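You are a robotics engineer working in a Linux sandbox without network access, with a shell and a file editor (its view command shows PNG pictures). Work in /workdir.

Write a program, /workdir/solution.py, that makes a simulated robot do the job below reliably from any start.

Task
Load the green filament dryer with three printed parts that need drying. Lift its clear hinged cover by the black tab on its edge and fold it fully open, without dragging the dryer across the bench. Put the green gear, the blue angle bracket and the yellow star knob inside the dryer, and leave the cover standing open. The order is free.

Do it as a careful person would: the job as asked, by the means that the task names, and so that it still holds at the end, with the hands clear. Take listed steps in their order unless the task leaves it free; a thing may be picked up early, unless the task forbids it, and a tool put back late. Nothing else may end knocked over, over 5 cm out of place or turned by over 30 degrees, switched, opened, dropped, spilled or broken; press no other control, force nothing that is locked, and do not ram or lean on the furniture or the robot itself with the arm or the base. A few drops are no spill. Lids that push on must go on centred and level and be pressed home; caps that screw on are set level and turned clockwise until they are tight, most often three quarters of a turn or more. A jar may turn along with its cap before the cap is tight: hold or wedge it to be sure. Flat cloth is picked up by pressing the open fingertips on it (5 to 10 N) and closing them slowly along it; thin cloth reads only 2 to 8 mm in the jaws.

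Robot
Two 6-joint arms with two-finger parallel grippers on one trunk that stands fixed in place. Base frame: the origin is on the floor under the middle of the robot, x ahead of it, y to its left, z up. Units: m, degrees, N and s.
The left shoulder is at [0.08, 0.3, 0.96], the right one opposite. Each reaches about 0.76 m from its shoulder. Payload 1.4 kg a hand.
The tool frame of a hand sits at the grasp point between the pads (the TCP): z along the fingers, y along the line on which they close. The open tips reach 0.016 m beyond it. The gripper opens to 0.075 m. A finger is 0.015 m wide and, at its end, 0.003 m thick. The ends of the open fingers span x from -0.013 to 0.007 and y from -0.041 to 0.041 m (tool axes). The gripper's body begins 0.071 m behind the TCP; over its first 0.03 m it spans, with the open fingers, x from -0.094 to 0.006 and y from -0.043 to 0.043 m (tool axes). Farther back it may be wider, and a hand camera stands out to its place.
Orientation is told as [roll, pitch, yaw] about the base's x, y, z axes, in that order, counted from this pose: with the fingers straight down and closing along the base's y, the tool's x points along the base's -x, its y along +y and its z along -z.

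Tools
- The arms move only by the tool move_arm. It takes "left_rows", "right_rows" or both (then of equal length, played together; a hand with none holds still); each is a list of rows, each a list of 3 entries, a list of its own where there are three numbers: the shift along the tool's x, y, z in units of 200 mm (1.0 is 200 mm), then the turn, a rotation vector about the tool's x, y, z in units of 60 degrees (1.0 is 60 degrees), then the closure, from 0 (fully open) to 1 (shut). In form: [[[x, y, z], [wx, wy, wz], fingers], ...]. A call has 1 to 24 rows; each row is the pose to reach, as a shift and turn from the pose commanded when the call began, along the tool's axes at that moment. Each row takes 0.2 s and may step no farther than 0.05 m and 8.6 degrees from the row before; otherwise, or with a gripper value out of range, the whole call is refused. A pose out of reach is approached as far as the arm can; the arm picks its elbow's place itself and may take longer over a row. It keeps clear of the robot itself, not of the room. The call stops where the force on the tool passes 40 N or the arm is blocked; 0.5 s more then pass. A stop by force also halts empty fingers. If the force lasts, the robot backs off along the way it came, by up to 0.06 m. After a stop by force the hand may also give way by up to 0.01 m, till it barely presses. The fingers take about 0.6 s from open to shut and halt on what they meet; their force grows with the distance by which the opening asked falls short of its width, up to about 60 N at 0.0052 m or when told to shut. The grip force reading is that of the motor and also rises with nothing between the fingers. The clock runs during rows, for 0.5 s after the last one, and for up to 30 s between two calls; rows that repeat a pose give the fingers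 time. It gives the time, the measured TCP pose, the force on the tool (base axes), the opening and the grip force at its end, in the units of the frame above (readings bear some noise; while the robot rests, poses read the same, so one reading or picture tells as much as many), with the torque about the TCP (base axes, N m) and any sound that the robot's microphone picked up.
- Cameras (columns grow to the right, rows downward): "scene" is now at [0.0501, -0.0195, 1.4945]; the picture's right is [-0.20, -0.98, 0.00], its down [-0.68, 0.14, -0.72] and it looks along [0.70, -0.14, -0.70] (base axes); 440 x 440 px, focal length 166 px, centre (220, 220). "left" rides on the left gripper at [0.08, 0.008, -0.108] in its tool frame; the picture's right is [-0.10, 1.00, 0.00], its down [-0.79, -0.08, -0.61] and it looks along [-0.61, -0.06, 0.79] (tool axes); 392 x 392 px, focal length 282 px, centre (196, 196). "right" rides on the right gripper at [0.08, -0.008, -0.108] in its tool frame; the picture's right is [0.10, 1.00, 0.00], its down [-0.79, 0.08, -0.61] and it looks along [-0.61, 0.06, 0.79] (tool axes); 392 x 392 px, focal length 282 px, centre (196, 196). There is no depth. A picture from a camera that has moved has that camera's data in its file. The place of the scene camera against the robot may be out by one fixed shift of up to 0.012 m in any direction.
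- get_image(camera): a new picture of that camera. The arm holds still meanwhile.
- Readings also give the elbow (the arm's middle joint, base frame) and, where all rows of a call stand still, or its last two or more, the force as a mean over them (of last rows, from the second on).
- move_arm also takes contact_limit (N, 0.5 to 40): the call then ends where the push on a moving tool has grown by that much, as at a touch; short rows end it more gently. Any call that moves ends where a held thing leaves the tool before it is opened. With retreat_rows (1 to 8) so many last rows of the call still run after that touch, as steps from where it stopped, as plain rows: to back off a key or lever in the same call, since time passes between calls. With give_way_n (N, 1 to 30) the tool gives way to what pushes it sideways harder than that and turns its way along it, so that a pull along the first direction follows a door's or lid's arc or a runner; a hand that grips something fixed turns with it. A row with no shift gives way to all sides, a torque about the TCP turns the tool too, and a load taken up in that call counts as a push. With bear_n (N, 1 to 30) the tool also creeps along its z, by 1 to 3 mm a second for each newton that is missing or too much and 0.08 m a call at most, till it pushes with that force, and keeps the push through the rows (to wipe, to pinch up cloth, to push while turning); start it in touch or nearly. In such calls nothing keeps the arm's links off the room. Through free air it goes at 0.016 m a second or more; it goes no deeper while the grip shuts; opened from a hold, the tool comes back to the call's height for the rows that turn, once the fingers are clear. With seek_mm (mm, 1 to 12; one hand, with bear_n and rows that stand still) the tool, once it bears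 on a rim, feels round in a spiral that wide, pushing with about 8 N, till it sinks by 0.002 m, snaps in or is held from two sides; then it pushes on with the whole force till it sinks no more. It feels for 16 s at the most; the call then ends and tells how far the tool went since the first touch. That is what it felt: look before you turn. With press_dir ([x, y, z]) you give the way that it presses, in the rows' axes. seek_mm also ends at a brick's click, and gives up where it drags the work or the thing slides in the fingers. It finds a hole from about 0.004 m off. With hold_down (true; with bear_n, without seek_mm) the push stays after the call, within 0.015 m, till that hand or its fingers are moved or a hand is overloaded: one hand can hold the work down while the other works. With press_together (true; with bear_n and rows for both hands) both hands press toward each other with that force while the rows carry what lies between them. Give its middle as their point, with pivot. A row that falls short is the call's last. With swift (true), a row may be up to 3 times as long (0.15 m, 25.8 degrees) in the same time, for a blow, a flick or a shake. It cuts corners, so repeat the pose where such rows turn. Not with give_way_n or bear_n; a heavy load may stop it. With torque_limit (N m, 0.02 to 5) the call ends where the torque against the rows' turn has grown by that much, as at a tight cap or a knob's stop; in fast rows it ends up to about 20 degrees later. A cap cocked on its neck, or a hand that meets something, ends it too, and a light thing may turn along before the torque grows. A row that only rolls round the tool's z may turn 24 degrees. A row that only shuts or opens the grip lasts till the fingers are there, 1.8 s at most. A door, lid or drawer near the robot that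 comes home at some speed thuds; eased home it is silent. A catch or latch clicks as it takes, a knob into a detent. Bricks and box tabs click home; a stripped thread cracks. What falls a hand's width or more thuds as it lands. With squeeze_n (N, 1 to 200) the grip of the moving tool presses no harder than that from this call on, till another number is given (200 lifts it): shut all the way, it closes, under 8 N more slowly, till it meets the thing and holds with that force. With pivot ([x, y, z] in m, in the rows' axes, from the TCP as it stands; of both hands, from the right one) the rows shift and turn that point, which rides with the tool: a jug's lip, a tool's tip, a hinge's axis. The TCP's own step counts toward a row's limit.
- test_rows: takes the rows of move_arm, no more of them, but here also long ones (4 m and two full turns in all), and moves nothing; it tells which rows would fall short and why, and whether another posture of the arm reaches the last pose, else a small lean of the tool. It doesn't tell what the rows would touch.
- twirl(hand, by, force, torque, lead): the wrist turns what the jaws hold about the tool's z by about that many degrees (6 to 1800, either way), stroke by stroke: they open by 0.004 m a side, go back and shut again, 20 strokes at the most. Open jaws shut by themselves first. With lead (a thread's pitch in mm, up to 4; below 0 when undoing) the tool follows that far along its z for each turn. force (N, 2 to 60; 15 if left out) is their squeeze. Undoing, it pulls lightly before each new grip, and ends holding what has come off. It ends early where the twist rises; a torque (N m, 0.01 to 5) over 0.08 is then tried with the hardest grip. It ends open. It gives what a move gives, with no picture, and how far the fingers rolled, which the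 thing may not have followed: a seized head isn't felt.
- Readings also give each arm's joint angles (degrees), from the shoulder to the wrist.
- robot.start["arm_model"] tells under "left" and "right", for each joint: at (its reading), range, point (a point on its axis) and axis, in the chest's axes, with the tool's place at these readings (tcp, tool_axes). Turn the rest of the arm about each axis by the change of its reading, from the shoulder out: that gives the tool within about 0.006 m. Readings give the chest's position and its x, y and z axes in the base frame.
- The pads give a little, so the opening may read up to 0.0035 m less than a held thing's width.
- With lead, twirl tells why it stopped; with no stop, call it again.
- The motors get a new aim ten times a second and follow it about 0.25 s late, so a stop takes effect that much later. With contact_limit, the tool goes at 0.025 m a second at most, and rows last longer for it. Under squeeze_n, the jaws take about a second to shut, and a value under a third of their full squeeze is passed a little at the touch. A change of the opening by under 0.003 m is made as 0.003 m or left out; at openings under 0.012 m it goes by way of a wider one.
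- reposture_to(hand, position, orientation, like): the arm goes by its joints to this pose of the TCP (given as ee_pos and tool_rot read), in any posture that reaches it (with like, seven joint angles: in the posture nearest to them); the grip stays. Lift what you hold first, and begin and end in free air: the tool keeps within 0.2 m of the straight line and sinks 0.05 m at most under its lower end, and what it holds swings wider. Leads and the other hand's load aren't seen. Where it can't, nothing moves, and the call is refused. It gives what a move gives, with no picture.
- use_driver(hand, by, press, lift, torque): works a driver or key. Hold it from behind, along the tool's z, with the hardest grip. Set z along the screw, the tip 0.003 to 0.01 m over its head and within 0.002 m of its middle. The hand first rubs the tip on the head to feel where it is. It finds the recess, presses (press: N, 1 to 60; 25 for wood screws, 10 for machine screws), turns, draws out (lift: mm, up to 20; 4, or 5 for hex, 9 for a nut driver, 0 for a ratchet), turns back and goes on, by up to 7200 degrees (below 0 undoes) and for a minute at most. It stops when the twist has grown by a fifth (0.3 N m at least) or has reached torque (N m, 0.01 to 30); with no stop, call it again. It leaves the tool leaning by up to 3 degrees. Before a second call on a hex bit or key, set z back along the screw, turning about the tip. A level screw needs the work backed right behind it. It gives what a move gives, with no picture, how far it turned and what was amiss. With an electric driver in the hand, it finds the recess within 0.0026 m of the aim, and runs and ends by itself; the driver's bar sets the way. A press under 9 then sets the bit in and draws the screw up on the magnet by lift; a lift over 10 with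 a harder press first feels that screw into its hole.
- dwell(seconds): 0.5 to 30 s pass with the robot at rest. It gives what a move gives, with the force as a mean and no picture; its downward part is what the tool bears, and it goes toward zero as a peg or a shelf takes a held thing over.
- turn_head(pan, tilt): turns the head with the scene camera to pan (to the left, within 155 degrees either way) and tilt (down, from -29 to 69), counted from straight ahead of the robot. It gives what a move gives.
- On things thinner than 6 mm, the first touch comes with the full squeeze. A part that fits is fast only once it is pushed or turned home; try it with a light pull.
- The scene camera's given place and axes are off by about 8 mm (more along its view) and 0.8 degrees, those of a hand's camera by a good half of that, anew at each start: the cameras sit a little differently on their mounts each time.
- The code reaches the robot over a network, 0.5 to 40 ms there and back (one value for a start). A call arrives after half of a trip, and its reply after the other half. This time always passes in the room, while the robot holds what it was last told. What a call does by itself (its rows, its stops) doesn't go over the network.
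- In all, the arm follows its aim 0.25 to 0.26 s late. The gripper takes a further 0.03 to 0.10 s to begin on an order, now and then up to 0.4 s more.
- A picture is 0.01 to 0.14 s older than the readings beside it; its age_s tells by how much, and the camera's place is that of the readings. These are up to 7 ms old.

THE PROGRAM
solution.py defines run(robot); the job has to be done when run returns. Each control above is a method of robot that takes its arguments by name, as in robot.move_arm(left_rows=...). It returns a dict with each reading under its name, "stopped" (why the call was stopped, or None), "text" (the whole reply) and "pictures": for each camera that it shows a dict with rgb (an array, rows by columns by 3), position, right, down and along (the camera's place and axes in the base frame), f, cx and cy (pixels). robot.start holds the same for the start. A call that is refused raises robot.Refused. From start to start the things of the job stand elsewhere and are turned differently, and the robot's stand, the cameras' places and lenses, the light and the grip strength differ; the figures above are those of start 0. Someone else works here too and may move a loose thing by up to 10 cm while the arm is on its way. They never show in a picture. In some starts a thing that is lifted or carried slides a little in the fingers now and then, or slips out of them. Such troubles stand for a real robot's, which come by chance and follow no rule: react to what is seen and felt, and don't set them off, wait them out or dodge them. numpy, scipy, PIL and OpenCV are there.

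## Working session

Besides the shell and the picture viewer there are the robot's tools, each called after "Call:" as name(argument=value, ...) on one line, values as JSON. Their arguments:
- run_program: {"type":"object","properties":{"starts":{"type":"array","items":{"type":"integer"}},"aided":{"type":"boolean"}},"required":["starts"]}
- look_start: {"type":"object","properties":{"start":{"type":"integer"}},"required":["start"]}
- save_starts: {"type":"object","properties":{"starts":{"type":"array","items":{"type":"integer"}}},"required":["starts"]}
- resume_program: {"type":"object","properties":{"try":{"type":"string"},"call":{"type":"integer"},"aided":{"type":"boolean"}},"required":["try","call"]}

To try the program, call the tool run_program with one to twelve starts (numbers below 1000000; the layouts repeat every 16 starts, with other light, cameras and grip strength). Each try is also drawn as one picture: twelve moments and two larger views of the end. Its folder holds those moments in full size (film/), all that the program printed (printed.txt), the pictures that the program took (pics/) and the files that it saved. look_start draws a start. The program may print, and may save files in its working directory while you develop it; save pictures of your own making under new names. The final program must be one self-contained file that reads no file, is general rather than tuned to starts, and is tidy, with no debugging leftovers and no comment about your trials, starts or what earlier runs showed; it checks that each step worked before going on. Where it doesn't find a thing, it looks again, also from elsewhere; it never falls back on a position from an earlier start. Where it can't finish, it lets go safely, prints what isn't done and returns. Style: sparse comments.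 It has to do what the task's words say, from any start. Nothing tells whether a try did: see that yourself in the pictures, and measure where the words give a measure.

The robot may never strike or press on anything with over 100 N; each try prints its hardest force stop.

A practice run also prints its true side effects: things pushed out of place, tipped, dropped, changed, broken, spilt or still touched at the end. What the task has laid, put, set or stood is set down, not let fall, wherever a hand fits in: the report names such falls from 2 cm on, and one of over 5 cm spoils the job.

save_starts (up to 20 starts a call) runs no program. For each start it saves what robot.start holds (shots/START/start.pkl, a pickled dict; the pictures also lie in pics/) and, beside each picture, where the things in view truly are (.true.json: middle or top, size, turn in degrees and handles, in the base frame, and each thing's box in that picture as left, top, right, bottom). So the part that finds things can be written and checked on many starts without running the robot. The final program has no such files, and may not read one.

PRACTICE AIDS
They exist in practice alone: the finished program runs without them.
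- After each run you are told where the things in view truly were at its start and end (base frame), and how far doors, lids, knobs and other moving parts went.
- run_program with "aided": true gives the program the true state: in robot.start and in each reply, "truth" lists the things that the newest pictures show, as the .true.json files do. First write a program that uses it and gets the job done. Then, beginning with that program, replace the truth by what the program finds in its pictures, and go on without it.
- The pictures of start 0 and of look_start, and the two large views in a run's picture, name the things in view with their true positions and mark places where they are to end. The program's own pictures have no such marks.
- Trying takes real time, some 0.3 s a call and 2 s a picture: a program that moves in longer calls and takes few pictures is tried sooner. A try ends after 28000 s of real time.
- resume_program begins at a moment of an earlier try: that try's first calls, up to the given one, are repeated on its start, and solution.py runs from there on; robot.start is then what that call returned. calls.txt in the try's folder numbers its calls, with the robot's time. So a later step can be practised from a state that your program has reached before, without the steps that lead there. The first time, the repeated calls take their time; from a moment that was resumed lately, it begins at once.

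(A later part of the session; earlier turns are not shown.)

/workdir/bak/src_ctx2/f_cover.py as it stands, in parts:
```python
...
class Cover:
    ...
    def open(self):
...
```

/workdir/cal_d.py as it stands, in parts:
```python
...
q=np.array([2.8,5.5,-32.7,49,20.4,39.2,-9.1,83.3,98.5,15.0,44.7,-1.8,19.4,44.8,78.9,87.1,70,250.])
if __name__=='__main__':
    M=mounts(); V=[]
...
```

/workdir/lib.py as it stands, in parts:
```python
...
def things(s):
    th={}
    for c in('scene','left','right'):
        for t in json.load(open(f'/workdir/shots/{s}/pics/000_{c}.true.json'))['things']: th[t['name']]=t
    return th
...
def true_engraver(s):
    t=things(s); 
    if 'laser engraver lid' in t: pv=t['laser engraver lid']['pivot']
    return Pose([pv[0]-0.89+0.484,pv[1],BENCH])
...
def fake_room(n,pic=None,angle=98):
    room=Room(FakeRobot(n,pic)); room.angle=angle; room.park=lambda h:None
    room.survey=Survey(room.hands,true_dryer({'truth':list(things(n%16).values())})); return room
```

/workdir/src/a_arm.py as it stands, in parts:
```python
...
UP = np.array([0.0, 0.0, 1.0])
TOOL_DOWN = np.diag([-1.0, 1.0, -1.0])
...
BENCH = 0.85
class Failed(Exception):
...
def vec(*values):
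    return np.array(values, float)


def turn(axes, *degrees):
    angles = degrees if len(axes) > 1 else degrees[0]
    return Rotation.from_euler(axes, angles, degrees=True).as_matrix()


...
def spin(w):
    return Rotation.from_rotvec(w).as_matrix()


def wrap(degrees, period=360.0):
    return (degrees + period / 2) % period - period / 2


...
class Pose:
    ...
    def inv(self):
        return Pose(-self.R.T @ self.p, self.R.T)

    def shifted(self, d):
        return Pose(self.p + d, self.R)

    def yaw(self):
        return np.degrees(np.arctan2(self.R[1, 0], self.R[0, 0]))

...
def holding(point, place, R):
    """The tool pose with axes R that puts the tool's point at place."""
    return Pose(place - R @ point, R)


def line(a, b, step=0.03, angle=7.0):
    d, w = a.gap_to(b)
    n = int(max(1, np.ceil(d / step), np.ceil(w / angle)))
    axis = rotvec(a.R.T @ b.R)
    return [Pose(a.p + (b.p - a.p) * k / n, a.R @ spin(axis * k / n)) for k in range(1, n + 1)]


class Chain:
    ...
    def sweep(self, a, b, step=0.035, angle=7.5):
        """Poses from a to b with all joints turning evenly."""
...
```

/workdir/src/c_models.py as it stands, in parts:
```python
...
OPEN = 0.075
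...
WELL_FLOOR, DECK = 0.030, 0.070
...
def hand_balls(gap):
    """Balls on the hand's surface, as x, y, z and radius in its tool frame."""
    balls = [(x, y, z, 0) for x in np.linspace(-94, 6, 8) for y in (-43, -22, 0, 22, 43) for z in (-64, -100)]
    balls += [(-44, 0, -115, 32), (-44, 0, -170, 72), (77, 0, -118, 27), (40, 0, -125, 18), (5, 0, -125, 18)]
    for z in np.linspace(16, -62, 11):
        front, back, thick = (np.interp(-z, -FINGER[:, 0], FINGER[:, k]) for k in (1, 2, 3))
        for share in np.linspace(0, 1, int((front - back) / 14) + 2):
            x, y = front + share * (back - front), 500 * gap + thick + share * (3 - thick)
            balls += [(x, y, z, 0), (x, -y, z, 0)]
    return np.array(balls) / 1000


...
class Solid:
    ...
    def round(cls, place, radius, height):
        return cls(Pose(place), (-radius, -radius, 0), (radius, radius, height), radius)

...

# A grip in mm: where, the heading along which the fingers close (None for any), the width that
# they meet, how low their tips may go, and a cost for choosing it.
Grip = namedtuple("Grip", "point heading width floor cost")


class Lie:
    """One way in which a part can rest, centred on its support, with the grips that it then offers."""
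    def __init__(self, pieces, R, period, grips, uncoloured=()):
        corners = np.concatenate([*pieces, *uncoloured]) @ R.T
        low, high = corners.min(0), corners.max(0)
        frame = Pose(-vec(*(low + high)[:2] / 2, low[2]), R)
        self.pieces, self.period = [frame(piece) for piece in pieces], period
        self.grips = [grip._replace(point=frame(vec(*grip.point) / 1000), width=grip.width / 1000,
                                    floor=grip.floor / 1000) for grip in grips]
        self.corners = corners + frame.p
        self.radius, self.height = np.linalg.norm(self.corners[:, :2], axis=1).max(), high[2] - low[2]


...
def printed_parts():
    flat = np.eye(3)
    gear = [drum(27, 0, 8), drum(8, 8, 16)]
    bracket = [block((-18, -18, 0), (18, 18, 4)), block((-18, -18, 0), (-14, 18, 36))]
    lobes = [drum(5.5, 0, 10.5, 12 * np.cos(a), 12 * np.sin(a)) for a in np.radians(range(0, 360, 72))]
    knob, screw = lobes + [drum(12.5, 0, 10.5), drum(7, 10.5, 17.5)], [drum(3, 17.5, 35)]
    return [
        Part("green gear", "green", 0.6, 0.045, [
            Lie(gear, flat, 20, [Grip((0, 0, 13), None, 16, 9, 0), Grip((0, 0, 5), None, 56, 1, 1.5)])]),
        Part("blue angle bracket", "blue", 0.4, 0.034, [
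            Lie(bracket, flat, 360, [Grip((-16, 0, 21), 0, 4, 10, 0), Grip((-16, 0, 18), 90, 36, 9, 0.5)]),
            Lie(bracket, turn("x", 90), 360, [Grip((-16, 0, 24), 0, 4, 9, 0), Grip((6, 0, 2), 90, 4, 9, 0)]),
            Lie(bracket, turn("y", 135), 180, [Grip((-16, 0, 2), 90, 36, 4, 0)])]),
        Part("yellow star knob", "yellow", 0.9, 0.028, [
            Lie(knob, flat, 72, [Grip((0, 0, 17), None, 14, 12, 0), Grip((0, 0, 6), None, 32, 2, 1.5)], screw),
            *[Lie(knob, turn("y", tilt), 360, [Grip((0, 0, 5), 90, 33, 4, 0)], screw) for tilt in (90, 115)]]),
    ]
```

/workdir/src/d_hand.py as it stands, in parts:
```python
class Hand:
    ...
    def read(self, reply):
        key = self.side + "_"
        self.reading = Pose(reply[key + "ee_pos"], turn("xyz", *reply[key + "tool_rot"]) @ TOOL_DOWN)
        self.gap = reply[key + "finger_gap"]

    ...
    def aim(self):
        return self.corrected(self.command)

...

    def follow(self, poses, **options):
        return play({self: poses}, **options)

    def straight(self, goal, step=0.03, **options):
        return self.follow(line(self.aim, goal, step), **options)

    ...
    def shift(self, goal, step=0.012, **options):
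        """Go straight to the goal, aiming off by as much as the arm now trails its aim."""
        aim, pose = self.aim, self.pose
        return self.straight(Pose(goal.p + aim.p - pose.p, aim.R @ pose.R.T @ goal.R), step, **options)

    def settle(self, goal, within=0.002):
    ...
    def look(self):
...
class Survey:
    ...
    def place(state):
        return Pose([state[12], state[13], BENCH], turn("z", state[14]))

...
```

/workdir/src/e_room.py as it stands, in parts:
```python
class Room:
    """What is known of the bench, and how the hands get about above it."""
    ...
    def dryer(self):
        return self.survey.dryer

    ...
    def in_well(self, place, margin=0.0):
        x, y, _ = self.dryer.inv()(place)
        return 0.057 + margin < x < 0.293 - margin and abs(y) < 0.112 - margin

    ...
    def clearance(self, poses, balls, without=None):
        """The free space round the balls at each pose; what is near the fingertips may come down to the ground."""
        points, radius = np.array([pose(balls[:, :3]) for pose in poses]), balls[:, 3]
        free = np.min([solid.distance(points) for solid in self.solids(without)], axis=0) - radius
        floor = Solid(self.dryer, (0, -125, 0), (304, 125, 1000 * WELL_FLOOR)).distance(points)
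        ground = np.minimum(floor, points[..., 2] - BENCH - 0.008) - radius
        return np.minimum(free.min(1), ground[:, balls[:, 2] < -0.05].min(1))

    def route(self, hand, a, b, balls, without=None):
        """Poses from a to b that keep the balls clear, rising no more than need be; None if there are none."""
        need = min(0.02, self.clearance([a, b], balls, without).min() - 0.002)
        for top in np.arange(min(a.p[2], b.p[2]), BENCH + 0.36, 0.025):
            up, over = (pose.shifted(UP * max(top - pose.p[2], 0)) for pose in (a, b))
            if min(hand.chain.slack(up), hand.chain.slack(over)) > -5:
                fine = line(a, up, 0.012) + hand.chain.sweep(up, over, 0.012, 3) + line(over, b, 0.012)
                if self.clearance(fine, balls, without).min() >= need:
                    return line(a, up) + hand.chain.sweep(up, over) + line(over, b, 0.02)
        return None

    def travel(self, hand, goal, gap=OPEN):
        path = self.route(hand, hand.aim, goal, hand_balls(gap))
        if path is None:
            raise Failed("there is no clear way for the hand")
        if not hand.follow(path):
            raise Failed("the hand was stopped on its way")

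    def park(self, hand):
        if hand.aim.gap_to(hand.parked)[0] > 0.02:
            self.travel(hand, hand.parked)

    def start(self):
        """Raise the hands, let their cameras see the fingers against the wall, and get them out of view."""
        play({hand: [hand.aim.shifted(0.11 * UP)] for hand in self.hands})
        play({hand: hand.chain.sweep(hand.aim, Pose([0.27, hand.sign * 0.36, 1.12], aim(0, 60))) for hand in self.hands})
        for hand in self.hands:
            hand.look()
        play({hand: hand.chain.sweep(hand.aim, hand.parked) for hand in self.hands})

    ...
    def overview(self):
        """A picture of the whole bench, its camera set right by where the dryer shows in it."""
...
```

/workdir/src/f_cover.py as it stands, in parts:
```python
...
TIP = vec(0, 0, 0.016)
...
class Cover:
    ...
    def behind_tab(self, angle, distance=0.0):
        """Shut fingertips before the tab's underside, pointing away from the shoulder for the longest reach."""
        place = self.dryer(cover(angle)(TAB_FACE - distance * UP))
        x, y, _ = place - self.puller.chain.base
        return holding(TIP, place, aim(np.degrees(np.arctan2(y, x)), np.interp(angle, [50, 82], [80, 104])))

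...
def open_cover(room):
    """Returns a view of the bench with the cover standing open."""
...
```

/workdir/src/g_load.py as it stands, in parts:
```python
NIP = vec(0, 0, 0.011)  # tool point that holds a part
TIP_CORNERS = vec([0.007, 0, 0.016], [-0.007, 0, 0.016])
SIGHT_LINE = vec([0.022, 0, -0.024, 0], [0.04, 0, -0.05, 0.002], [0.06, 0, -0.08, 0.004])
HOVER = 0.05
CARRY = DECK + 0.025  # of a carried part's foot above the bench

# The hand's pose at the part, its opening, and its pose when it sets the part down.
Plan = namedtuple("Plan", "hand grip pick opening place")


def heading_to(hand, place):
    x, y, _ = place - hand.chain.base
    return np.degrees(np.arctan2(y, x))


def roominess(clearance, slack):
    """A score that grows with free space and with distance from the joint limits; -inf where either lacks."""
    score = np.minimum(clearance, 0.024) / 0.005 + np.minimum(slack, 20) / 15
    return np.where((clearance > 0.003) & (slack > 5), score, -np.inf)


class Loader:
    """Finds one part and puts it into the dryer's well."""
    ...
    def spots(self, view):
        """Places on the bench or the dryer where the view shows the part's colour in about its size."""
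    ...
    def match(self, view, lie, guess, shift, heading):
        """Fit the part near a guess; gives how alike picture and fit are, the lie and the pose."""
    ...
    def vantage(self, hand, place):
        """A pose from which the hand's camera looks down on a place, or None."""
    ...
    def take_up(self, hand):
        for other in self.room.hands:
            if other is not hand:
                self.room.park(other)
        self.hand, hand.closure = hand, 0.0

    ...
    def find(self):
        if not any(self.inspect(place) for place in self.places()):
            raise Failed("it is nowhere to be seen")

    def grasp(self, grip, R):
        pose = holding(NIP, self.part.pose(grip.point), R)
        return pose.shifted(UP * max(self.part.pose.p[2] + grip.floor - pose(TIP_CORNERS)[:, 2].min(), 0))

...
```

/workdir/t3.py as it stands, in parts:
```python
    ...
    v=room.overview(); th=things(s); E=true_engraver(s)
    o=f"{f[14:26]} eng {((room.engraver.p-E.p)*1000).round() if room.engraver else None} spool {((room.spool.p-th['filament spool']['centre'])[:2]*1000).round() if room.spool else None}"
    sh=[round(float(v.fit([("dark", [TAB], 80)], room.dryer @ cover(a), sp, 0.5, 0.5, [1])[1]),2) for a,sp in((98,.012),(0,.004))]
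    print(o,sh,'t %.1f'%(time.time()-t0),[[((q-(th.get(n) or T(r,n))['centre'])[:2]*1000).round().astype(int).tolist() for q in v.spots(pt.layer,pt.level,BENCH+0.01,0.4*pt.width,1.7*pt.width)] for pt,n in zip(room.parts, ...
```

```bash
cd /workdir && python3 - <<'E'
s=open('src/d_hand.py').read()
s=s.replace('''    def follow(self, poses''','''    def heading_to(self, place):
        x, y, _ = place - self.chain.base
        return np.degrees(np.arctan2(y, x))

    def raised(self, pose, height):
        """The pose so much higher, its fingers tipped outward as far as the arm needs to reach it."""
        axis = turn("z", self.heading_to(pose.p))[:, 1]
        for tip in range(0, 25 if height > 0 else 1, 4):
            higher = Pose(pose.p + height * UP, spin(-np.radians(tip) * axis) @ pose.R)
            if self.chain.slack(higher) > 8:
                break
        return higher

    def follow(self, poses''')
open('src/d_hand.py','w').write(s)
s=open('src/c_models.py').read()
s=s.replace("(77, 0, -118, 27),","(77, 7, -118, 21), (77, -7, -118, 21),")
s=s.replace('''    balls += [(-44, 0, -115, 32), (-44, 0, -170, 72), (77, 7, -118, 21), (77, -7, -118, 21), (40, 0, -125, 18), (5, 0, -125, 18)]
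''','''    balls += [(-44, 0, -115, 32), (-44, 0, -170, 72), (5, 0, -125, 18), (40, 0, -125, 18)]
    balls += [(77, 7, -118, 21), (77, -7, -118, 21)]
''')
open('src/c_models.py','w').write(s)
s=open('src/e_room.py').read()
a=s.index('    def route('); b=s.index('    def travel(')
s=s[:a]+'''    def route(self, hand, a, b, balls, without=None):
        """Poses from a to b that keep the balls clear, with no more of a detour than need be; None if there are none."""
        ends = self.clearance([a, b], balls, without).min()
        best, most = None, min(0.004, ends - 0.002)
        for back, top in product((0, 0.07), np.arange(min(a.p[2], b.p[2]), max(a.p[2], b.p[2], BENCH + 0.26), 0.025)):
            up, over = (hand.raised(pose, max(top - pose.p[2], 0)) for pose in (a, b))
            middle = hand.chain.sweep(up, over, 0.01)
            via = [up, middle[len(middle) // 2].shifted(vec(-back, 0, 0)), over]
            if min(hand.chain.slack(pose) for pose in via) < -5:
                continue

            def poses(step):
                across = hand.chain.sweep(*via[:2], step, 220 * step) + hand.chain.sweep(*via[1:], step, 220 * step)
                return line(a, up, step) * (top > a.p[2]) + across + line(over, b, min(step, 0.02))

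            free = self.clearance(poses(0.012), balls, without).min()
            if free > most:
                best, most = poses(0.035), free
            if free >= min(0.018, ends - 0.002):
                break
        return best

'''+s[b:]
open('src/e_room.py','w').write(s)

s=open('src/g_load.py').read()
a=s.index('def heading_to'); b=s.index('def roominess')
s=s[:a]+s[b:]
s=s.replace('heading_to(hand, ','hand.heading_to(')
s=s.replace('''# The hand's pose at the part, its opening, and its pose when it sets the part down.
Plan = namedtuple("Plan", "hand grip pick opening place")''','''# How a part is taken (the hand's yaw, lean and side tilt), its pose in the hand, and the hand's pose in the well.
Plan = namedtuple("Plan", "hand grip angles held place")''')
a=s.index('    def grasp(self')
s=s[:a]+'''    def grasp(self, grip, angles):
        pose = holding(NIP, self.part.pose(grip.point), aim(*angles))
        return pose.shifted(UP * max(self.part.pose.p[2] + grip.floor - pose(TIP_CORNERS)[:, 2].min(), 0))

    def picks(self, hand):
        """Ways to grasp the part, with their scores."""
        part = self.part
        heading = hand.heading_to(part.pose.p)
        for grip in part.lie.grips:
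            if grip.heading is None:
                swings = range(-96, 97, 12)
            else:
                swings = wrap(part.pose.yaw() + grip.heading + vec(-90, 90) - heading)
            sides = (0, -12, 12) if grip.width < 0.02 else (0,)
            angles = list(product(heading + np.array(swings), range(10, 51, 5), sides))
            poses = [self.grasp(grip, each) for each in angles]
            slack = np.array([hand.chain.slack(pose) for pose in poses])
            scores = roominess(self.room.clearance(poses, np.r_[hand_balls(grip.opening), SIGHT_LINE], part), slack)
            scores -= [abs(yaw - heading) / 90 + abs(lean - 24) / 16 + abs(side) / 9 for yaw, lean, side in angles]
            scores -= grip.cost + 2 * sum(grip is missed for missed in self.missed)
            for score, each in zip(scores, angles):
                if score > -np.inf:
                    yield score, Plan(hand, grip, each, self.grasp(grip, each[:2]).inv() @ part.pose, None)

    def loaded_balls(self, plan):
        corners = plan.held(self.part.lie.corners)
        return np.r_[hand_balls(plan.grip.opening), np.c_[corners, np.zeros(len(corners))]]

    def setting_down(self, plan):
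        """The score of the best place in the well for a part held as planned, and the hand's pose there."""
        room, hand = self.room, plan.hand
        poses, costs = [], []
        for x, y, swing, tip in product((0.112, 0.17), (0.064, 0, -0.064), (0, -25, 25), (0, -8, 8, -15, 15)):
            spot = room.dryer(vec(x, y, WELL_FLOOR))
            R = aim(hand.heading_to(spot) + swing, plan.angles[1] + tip)
            corners = plan.held(self.part.lie.corners) @ R.T
            poses.append(Pose(spot - vec(*(R @ plan.held.p)[:2], corners[:, 2].min()), R))
            costs.append(abs(swing) / 90 + abs(tip) / 10 + 15 * (x - 0.112) + 8 * abs(y - 0.064 * hand.sign))
        slack = np.array([hand.chain.slack(pose) for pose in poses])
        scores = roominess(room.clearance(poses, self.loaded_balls(plan), self.part), slack) - costs
        return scores.max(), poses[scores.argmax()]

    def way_in(self, plan):
        """The loaded hand's way from just above the bench to just above the well's floor, or None."""
        hand, pick = plan.hand, self.grasp(plan.grip, plan.angles)
        lifted = hand.raised(pick, max(BENCH + CARRY - self.part.pose.p[2], 0.03))
        over = hand.raised(plan.place, CARRY - WELL_FLOOR)
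        across = self.room.route(hand, lifted, over, self.loaded_balls(plan), self.part)
        return across and line(pick, lifted, 0.015) + across + line(over, plan.place.shifted(0.014 * UP), 0.015)

    def plan(self):
        for hand in sorted(self.room.hands, key=lambda hand: hand is not self.hand):
            places, plans = {}, []
            for score, plan in sorted(self.picks(hand), key=lambda item: -item[0])[:60]:
                kind = id(plan.grip), plan.angles[1]
                if kind not in places:
                    places[kind] = self.setting_down(plan)
                plans.append((score + places[kind][0], plan._replace(place=places[kind][1])))
            for score, plan in sorted(plans, key=lambda item: -item[0])[:12]:
                if score > -np.inf and self.way_in(plan):
                    return plan
        raise Failed("no hand can take it where it lies")

    def follow_part(self, plan):
        """Look at the part again and bring the plan up to date; fails if the part has been moved."""
        part, before = self.part, self.part.pose
        alike, _, pose = self.match(plan.hand.look(), part.lie, before, vec(0.005, 0.005, 0.002), 4)
        if alike < 0.65 or np.linalg.norm(pose.p - before.p) > 0.016:
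            raise Failed("it was moved")
        part.pose = pose
        turned = 0 if plan.grip.heading is None else wrap(pose.yaw() - before.yaw())
        return plan._replace(angles=plan.angles + vec(turned, 0, 0))

    def pick(self, plan):
        hand, grip = plan.hand, plan.grip
        self.take_up(hand)
        hand.closure = 1 - grip.opening / OPEN
        self.room.travel(hand, hand.raised(self.grasp(grip, plan.angles), HOVER), grip.opening)
        for height, within in ((0.018, 0.003), (0.0, 0.0015), (0.0, 0.003)):
            plan = self.follow_part(plan)
            if not hand.settle(self.grasp(grip, plan.angles).shifted(height * UP), within):
                raise Failed("the hand was stopped above it")
        hand.grip(0, squeeze_n=25)
        if not max(grip.width - 0.005, EMPTY) < hand.gap < grip.width + 0.005:
            self.missed.append(grip)
            raise Failed("the fingers missed it")
        return plan

    def carry(self, plan):
        way = self.way_in(plan)
        if not way:
            raise Failed("there is no clear way into the dryer")
        if not plan.hand.follow(way) or plan.hand.gap < EMPTY:
            raise Failed("it slipped from the fingers")

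    def set_down(self, plan):
        hand = plan.hand
        hand.settle(plan.place.shifted(0.010 * UP), 0.004)
        hand.shift(plan.place.shifted(-0.005 * UP), 0.004)
        self.part.pose = Pose([*(hand.pose @ plan.held).p[:2], BENCH + WELL_FLOOR])
        self.release(plan)

    def release(self, plan):
        hand = plan.hand
        hand.grip(plan.grip.opening)
        hand.straight(hand.raised(hand.aim, HOVER), 0.012)

    def stow(self):
        trouble = None
        for _ in range(7):
            plan = None
            try:
                self.find()
                if self.room.in_well(self.part.pose.p):
                    return
                plan = self.plan()
                plan = self.pick(plan)
                self.carry(plan)
                self.set_down(plan)
            except Failed as reason:
                trouble = reason
                if plan:
                    self.release(plan)
        raise Failed(f"the {self.part.name} is not in the dryer: {trouble}")
'''
s=s.replace('HOVER = 0.05\n','HOVER = 0.05\nEMPTY = 0.0018  # fingers that close further hold nothing\n')
open('src/g_load.py','w').write(s)
s=open('src/c_models.py').read()
s=s.replace('''# A grip in mm: where, the heading along which the fingers close (None for any), the width that
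# they meet, how low their tips may go, and a cost for choosing it.
Grip = namedtuple("Grip", "point heading width floor cost")
''','''class Grip:
    """Where the fingers close (mm), along which heading (None for any), on what width, how low, and at what cost."""

    def __init__(self, point, heading, width, floor, cost=0.0):
        self.point, self.width, self.floor = vec(*point) / 1000, width / 1000, floor / 1000
        self.heading, self.cost, self.opening = heading, cost, min(self.width + 0.021, OPEN)
''').replace('''        self.grips = [grip._replace(point=frame(vec(*grip.point) / 1000), width=grip.width / 1000,
                                    floor=grip.floor / 1000) for grip in grips]
''','''        self.grips = grips
        for grip in grips:
            grip.point = frame(grip.point)
''').replace(", 0)]",")]").replace("16, 9, 0)","16, 9)").replace("4, 10, 0)","4, 10)").replace("0, 4, 9, 0)","0, 4, 9)").replace("14, 12, 0)","14, 12)")
open('src/c_models.py','w').write(s)
s=open('src/f_cover.py').read()
s=s.replace('''        x, y, _ = place - self.puller.chain.base
        return holding(TIP, place, aim(np.degrees(np.arctan2(y, x)), np''','''        return holding(TIP, place, aim(self.puller.heading_to(place), np''')
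open('src/f_cover.py','w').write(s)
E
grep -n "Grip((" src/c_models.py; grep -n "balls +=" src/c_models.py; grep -n "^BODY\|^DRYER_BOXES" -A1 src/c_models.py
```

```text
116:            Lie(gear, flat, 20, [Grip((0, 0, 13), None, 16, 9), Grip((0, 0, 5), None, 56, 1, 1.5)])]),
118:            Lie(bracket, flat, 360, [Grip((-16, 0, 21), 0, 4, 10), Grip((-16, 0, 18), 90, 36, 9, 0.5)]),
119:            Lie(bracket, turn("x", 90), 360, [Grip((-16, 0, 24), 0, 4, 9), Grip((6, 0, 2), 90, 4, 9)]),
120:            Lie(bracket, turn("y", 135), 180, [Grip((-16, 0, 2), 90, 36, 4)])]),
122:            Lie(knob, flat, 72, [Grip((0, 0, 17), None, 14, 12), Grip((0, 0, 6), None, 32, 2, 1.5)], screw),
123:            *[Lie(knob, turn("y", tilt), 360, [Grip((0, 0, 5), 90, 33, 4)], screw) for tilt in (90, 115)]]),
42:    balls += [(-44, 0, -115, 32), (-44, 0, -170, 72), (5, 0, -125, 18), (40, 0, -125, 18)]
43:    balls += [(77, 7, -118, 21), (77, -7, -118, 21)]
48:            balls += [(x, y, z, 0), (x, -y, z)]
9:BODY = [block((0, -125, 2.7), (44, 125, 70), 5.5), block((44, -125, 2.7), (304, 125, 70), 3)]
10-DISPLAY = block((-1, -32.6, 20.3), (-1, 49, 39.1))
--
13:DRYER_BOXES = [((0, -125, 0), (57, 125, 70)), ((-18, -105, 0), (0, 105, 50)), ((293, -125, 0), (310, 125, 75)),
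14-               ((0, 112, 0), (304, 125, 70)), ((0, -125, 0), (304, -112, 70))]
```

```bash
cd /workdir && sed -i 's/(x, y, z, 0), (x, -y, z)\]/(x, y, z, 0), (x, -y, z, 0)]/' src/c_models.py && cat > t7.py <<'E'
from lib import *
import time,sys
NAMES=('plastic gear','plastic bracket','yellow knob')
def setup(s):
    room=fake_room(s); th=things(s); room.engraver=true_engraver(s); room.spool=Pose([*th['filament spool']['centre'][:2],BENCH])
    if s==7: th['plastic bracket']={'centre':[0.433,0.187],'yaw':-171}
    for p,n in zip(room.parts,NAMES): p.pose=Pose([*th[n]['centre'][:2],BENCH],turn('z',th[n]['yaw']-90*(n==NAMES[1])))
    return room
def yl(P):
    M=P.R@TOOL_DOWN; return round(Pose(P.p,M).yaw()),round(np.degrees(np.arcsin(M[2,0])))
def trial(room,s):
    o=f'{s:2d}'; t0=time.time(); bad=False
    for p in room.parts:
        L=Loader(room,p); L.hand=min(room.hands,key=lambda h:np.linalg.norm(p.pose.p-h.chain.base)); v=L.vantage(L.hand,p.pose.p)
        try: pl=L.plan()
        except Failed: o+=f' | NONE {(room.dryer.inv()(p.pose.p)[:2]*1000).round()}'; bad=True; continue
        pick=L.grasp(pl.grip,pl.angles)
        c=room.clearance([pick],hand_balls(pl.grip.opening),p)[0]; c2=room.clearance([pl.place],L.loaded_balls(pl),p)[0]
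        r=L.way_in(pl); c3=room.clearance(r[6:-4],L.loaded_balls(pl),p).min()
        r2=room.route(pl.hand,v,pl.hand.raised(pick,HOVER),hand_balls(pl.grip.opening)) if v else None; r3=room.route(pl.hand,pl.hand.parked,v,hand_balls(OPEN)) if v else None
        p.pose=Pose([*(pl.place@pl.held).p[:2],BENCH+0.03]); bad|=not(r2 and r3) or c<0.008
        o+=f" | {pl.hand.side[0]} v{yl(v)[1] if v else None} w{pl.grip.width*1000:.0f} {np.int32(pl.angles).tolist()} c{c*1000:.0f} >{(room.dryer.inv()(p.pose.p)[:2]*1000).round().astype(int).tolist()} l{yl(pl.place)[1]} c{c2*1000:.0f},{c3*1000:.0f}{'' if r2 and r3 else ' NOROUTE'}"
    return o+' %.0fs'%(time.time()-t0),bad
if __name__=='__main__':
  for s in range(16): print(trial(setup(s),s)[0].replace(', ',','))
E
python3 t7.py
```

```text
Traceback (most recent call last):
  File "/workdir/t7.py", line 25, in <module>
    for s in range(16): print(trial(setup(s),s)[0].replace(', ',','))
                              ~~~~~^^^^^^^^^^^^
  File "/workdir/t7.py", line 15, in trial
    try: pl=L.plan()
            ~~~~~~^^
  File "/workdir/src/g_load.py", line 177, in plan
    if score > -np.inf and self.way_in(plan):
                           ~~~~~~~~~~~^^^^^^
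  File "/workdir/src/g_load.py", line 165, in way_in
    across = self.room.route(hand, lifted, over, self.loaded_balls(plan), self.part)
  File "/workdir/src/e_room.py", line 56, in route
    free = self.clearance(poses(0.012), balls, without).min()
                          ~~~~~^^^^^^^
  File "/workdir/src/e_room.py", line 54, in poses
    return line(a, up, step) * (top > a.p[2]) + across + line(over, b, min(step, 0.02))
           ~~~~~~~~~~~~~~~~~~^~~~~~~~~~~~~~~~
TypeError: can't multiply sequence by non-int of type 'numpy.bool'
```

```bash
cd /workdir && sed -i 's/line(a, up, step) \* (top > a.p\[2\]) + across/line(a, up, step) + across/' src/e_room.py && python3 t7.py
```

```text
 0 | r v10 w16 [19,25,0] c41 >[112,0] l25 c28,38 | l v20 w4 [10,25,-12] c24 >[112,64] l25 c11,29 | l v20 w14 [-25,35,0] c27 >[112,-64] l35 c15,26 3s
 1 | r v20 w16 [-2,50,0] c10 >[112,0] l35 c27,0 | l v20 w4 [-86,25,0] c18 >[170,64] l25 c25,23 | l v20 w14 [-8,25,-12] c18 >[112,64] l25 c14,24 3s
 2 | r v20 w16 [0,35,0] c20 >[112,0] l35 c24,26 | l v10 w4 [-95,25,0] c18 >[112,64] l25 c12,22 | l v20 w14 [-10,35,0] c39 >[170,64] l35 c16,28 3s
 3 | r v20 w16 [4,45,0] c23 >[112,0] l37 c24,19 | l v20 w36 [-46,40,0] c4 >[170,64] l40 c11,32 | l v20 w14 [-19,25,0] c18 >[112,64] l25 c15,24 3s
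 4 | r v20 w16 [-3,45,0] c25 >[112,0] l37 c23,21 | l v10 w4 [-2,25,0] c38 >[112,64] l25 c13,33 | l v20 w14 [-14,25,0] c32 >[170,64] l25 c16,24 4s
 5 | r v30 w16 [2,50,0] c13 >[112,0] l35 c27,8 | l v10 w4 [8,25,0] c18 >[112,64] l25 c11,30 | l v20 w14 [-12,30,0] c46 >[170,64] l30 c18,25 4s
 6 | r v10 w16 [12,25,0] c34 >[112,0] l25 c28,36 | l v10 w4 [-23,25,0] c54 >[170,64] l25 c24,30 | l v30 w14 [-13,25,-12] c21 >[112,64] l25 c15,22 3s
 7 | r v30 w16 [0,50,0] c13 >[112,0] l35 c27,5 | l v20 w4 [9,25,-12] c12 >[170,64] l33 c25,31 | l v30 w14 [-8,25,0] c51 >[112,64] l25 c14,24 4s
 8 | r v30 w16 [1,50,0] c11 >[112,0] l35 c28,3 | l v10 w4 [-23,30,0] c32 >[170,64] l30 c24,35 | l v30 w14 [-24,30,0] c24 >[112,64] l30 c16,24 3s
 9 | r v10 w16 [28,30,0] c36 >[112,0] l30 c24,38 | l v10 w4 [-22,20,0] c25 >[112,64] l20 c11,31 | l v10 w14 [-61,40,0] c22 >[112,-64] l32 c19,31 3s
10 | r v20 w16 [78,30,0] c19 >[112,0] l30 c26,21 | l v10 w4 [-37,35,0] c3 >[112,-64] l35 c11,34 | l v20 w14 [-10,20,0] c48 >[112,64] l20 c18,25 3s
11 | r v10 w16 [9,20,0] c46 >[112,0] l20 c25,38 | l v10 w4 [-68,25,0] c53 >[170,64] l33 c23,34 | l v20 w14 [-23,35,0] c12 >[112,64] l35 c15,28 3s
12 | r v10 w16 [3,45,0] c21 >[112,0] l37 c23,21 | l v10 w4 [39,25,0] c46 >[112,64] l25 c13,29 | l v20 w14 [-39,40,0] c24 >[112,-64] l32 c20,28 4s
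13 | r v20 w16 [82,30,0] c24 >[112,0] l30 c28,20 | l v10 w4 [-19,25,0] c51 >[170,64] l25 c23,28 | l v20 w14 [-6,20,0] c30 >[112,64] l20 c16,25 3s
14 | r v10 w16 [36,30,0] c41 >[112,-64] l45 c10,27 | l v10 w4 [60,25,0] c40 >[112,0] l25 c19,32 | l v20 w14 [-10,25,-12] c19 >[112,64] l25 c16,23 3s
15 | r v20 w16 [75,25,-12] c24 >[112,0] l25 c28,22 | l v10 w4 [-29,30,0] c19 >[170,64] l30 c24,27 | l v20 w14 [-29,40,0] c15 >[112,64] l40 c15,23 4s
```

```bash
cd /workdir && python3 - <<'E'
s=open('src/c_models.py').read()
s=s.replace('''DRYER_BOXES = [((0, -125, 0), (57, 125, 70)), ((-18, -105, 0), (0, 105, 50)), ((293, -125, 0), (310, 125, 75)),
               ((0, 112, 0), (304, 125, 70)), ((0, -125, 0), (304, -112, 70))]''','''DRYER_BOXES = [((0, -125, 0), (57, 125, 70)), ((293, -125, 0), (310, 125, 75)), ((0, 112, 0), (304, 125, 70)),
               ((0, -125, 0), (304, -112, 70)), ((-18, -100, 0), (0, -68, 46)), ((-11, 81, 0), (0, 101, 47))]''')
s=s.replace('''            Lie(bracket, flat, 360, [Grip((-16, 0, 21), 0, 4, 10), Grip((-16, 0, 18), 90, 36, 9, 0.5)]),''','''            Lie(bracket, flat, 360, [Grip((-16, 0, 21), 0, 4, 10), Grip((-16, 0, 18), 90, 36, 9, 0.5),
                                     Grip((-16, 0, 27), 90, 36, 9, 1), *[Grip((-16, y, 26), 0, 4, 10, 0.7) for y in (-11, 11)]]),''')
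open('src/c_models.py','w').write(s)
s=open('src/g_load.py').read()
s=s.replace("if grip.width < 0.02 else","if grip.width < 0.04 else")
s=s.replace('''def roominess(clearance, slack):''','''def roominess(clearance, slack, enough=0.024):''').replace("np.minimum(clearance, 0.024)","np.minimum(clearance, enough)")
s=s.replace("self.loaded_balls(plan), self.part), slack) - costs","self.loaded_balls(plan), self.part), slack, 0.016) - costs")
s=s.replace("8 * abs(y - 0.064 * hand.sign)","12 * abs(y - 0.064 * hand.sign)")
s=s.replace('''    def way_in(self, plan):''','''    def drift(self, plan):
        """A step aside on the way up from the part, which takes the hand away from what stands close by."""
        pick = self.grasp(plan.grip, plan.angles)
        steps = [0 * UP] + [turn("z", angle)[:, 0] * 0.024 for angle in range(0, 360, 30)]
        poses = [pick.shifted(share * step + height * UP) for step in steps for share, height in ((0.5, 0.012), (1, 0.024), (1, 0.07))]
        free = self.room.clearance(poses, self.loaded_balls(plan), self.part).reshape(len(steps), -1)
        return steps[np.minimum(free, 0.02).sum(1).argmax()]

    def way_in(self, plan):''')
s=s.replace('''        lifted = hand.raised(pick, max(BENCH + CARRY - self.part.pose.p[2], 0.03))
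''','''        aside = pick.shifted(self.drift(plan) + 0.024 * UP)
        lifted = hand.raised(aside, max(BENCH + CARRY - self.part.pose.p[2] - 0.024, 0.01))
''')
s=s.replace('''        return across and line(pick, lifted, 0.015) + across + line(over, plan.place.shifted(0.014 * UP), 0.015)''','''        down = line(over, plan.place.shifted(0.014 * UP), 0.015)
        return across and line(pick, aside, 0.007) + line(aside, lifted, 0.015) + across + down''')
s=s.replace('''        self.room.travel(hand, hand.raised(self.grasp(grip, plan.angles), HOVER), grip.opening)
        for height, within in ((0.018, 0.003), (0.0, 0.0015), (0.0, 0.003)):
            plan = self.follow_part(plan)
            if not hand.settle(self.grasp(grip, plan.angles).shifted(height * UP), within):''','''        drift = self.drift(plan)
        self.room.travel(hand, hand.raised(self.grasp(grip, plan.angles).shifted(drift / 2), HOVER), grip.opening)
        for away, within in ((0.016 * UP + drift / 5, 0.003), (0 * UP, 0.0015), (0 * UP, 0.003)):
            plan = self.follow_part(plan)
            if not hand.settle(self.grasp(grip, plan.angles).shifted(away), within):''')
open('src/g_load.py','w').write(s)
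s=open('t7.py').read().replace("r[6:-4]","r[2:-4]"); open('t7.py','w').write(s)
E
cat > src/h_run.py <<'E'


def load_parts(room, view):
    """Returns the parts that could not be put in, each with the reason."""
    loaders = [Loader(room, part) for part in room.parts]
    for loader in loaders:
        loader.part.pose = next((Pose(place) for place in loader.spots(view)), None)
    troubles = {}
    for _ in range(3):
        for loader in loaders:
            try:
                loader.stow()
                troubles.pop(loader.part.name, None)
            except Failed as reason:
                troubles[loader.part.name] = reason
        view = room.overview()
        loaders = [loader for loader in loaders if not any(room.in_well(place) for place in loader.spots(view))]
        if not loaders:
            break
    return troubles


def run(robot):
    room = Room(robot)
    try:
        room.start()
        troubles = load_parts(room, open_cover(room))
        for name, reason in troubles.items():
            print(f"Not done: the {name} is not in the dryer, as {reason}.")
    except (Failed, robot.Refused) as reason:
        print(f"Not done: {reason}.")
E
sed -i 's/raise Failed(f"the {self.part.name} is not in the dryer: {trouble}")/raise Failed(trouble)/' src/g_load.py
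python3 t7.py
```

```text
 0 | r v10 w16 [19,25,0] c41 >[112,-64] l25 c15,33 | l v20 w4 [10,25,-12] c26 >[112,64] l25 c21,26 | l v20 w14 [-25,30,0] c24 >[170,64] l30 c14,23 5s
 1 | r v20 w16 [-2,50,0] c10 >[112,-64] l35 c16,12 | l v20 w4 [-86,25,0] c23 >[112,64] l25 c17,19 | l v20 w14 [-8,25,-12] c18 >[170,64] l25 c14,23 5s
 2 | r v20 w16 [11,40,0] c25 >[112,-64] l40 c14,20 | l v10 w4 [-95,25,0] c26 >[112,64] l25 c23,19 | l v20 w14 [-10,30,0] c41 >[112,0] l30 c15,29 5s
 3 | r v20 w16 [4,45,0] c23 >[112,-64] l45 c14,21 | l v20 w36 [-46,40,0] c5 >[112,64] l40 c17,20 | l v20 w14 [-31,35,0] c22 >[170,64] l35 c14,23 4s
 4 | r v20 w16 [-3,45,0] c25 >[112,-64] l45 c13,22 | l v10 w4 [-2,20,0] c37 >[112,64] l20 c17,27 | l v20 w14 [-14,25,0] c32 >[112,0] l25 c18,25 5s
 5 | r v30 w16 [2,50,0] c13 >[112,-64] l42 c13,15 | l v10 w4 [8,25,0] c18 >[112,0] l25 c20,23 | l v20 w14 [-12,25,0] c46 >[112,64] l25 c16,25 5s
 6 | r v10 w16 [12,25,0] c34 >[112,-64] l25 c16,29 | l v10 w4 [-23,25,0] c54 >[112,64] l25 c19,30 | l v30 w14 [-13,25,-12] c21 >[112,0] l25 c15,21 5s
 7 | r v30 w16 [0,50,0] c13 >[112,-64] l35 c17,9 | l v20 w36 [-81,25,0] c18 >[112,64] l25 c14,23 | l v30 w14 [-8,30,0] c45 >[112,0] l30 c14,24 5s
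 8 | r v30 w16 [1,50,0] c11 >[112,-64] l42 c14,9 | l v10 w4 [-23,25,0] c27 >[112,64] l25 c20,34 | l v30 w14 [-24,30,0] c24 >[170,64] l30 c14,24 5s
 9 | r v10 w16 [28,25,0] c30 >[112,-64] l25 c14,33 | l v10 w4 [-22,25,0] c27 >[112,64] l25 c19,27 | l v10 w14 [-61,45,0] c24 >[112,0] l45 c14,24 5s
10 | r v20 w16 [6,40,0] c23 >[112,-64] l40 c12,23 | l v10 w4 [-37,35,0] c22 >[112,0] l35 c19,24 | l v20 w14 [-10,25,0] c45 >[112,64] l25 c16,26 5s
11 | r v10 w16 [9,25,0] c50 >[112,-64] l25 c17,33 | l v10 w4 [-68,25,0] c53 >[112,64] l25 c18,32 | l v20 w14 [-23,35,0] c12 >[170,64] l35 c16,26 6s
12 | r v10 w16 [3,45,0] c21 >[112,-64] l45 c12,20 | l v10 w4 [39,20,0] c39 >[112,64] l20 c15,30 | l v20 w14 [-15,25,-12] c24 >[112,0] l25 c17,24 5s
13 | r v20 w16 [82,30,0] c24 >[112,-64] l30 c17,25 | l v10 w4 [-19,25,0] c51 >[112,64] l25 c17,26 | l v20 w14 [-6,25,0] c32 >[112,0] l25 c17,25 5s
14 | r v10 w16 [36,30,0] c41 >[112,-64] l45 c10,27 | l v10 w4 [60,25,0] c40 >[112,64] l25 c14,27 | l v20 w14 [-22,30,0] c14 >[170,64] l30 c16,24 5s
15 | r v20 w16 [75,25,-12] c24 >[112,-64] l25 c15,18 | l v10 w4 [-29,20,0] c24 >[112,64] l20 c17,26 | l v20 w14 [-29,35,0] c12 >[170,64] l35 c17,26 5s
```

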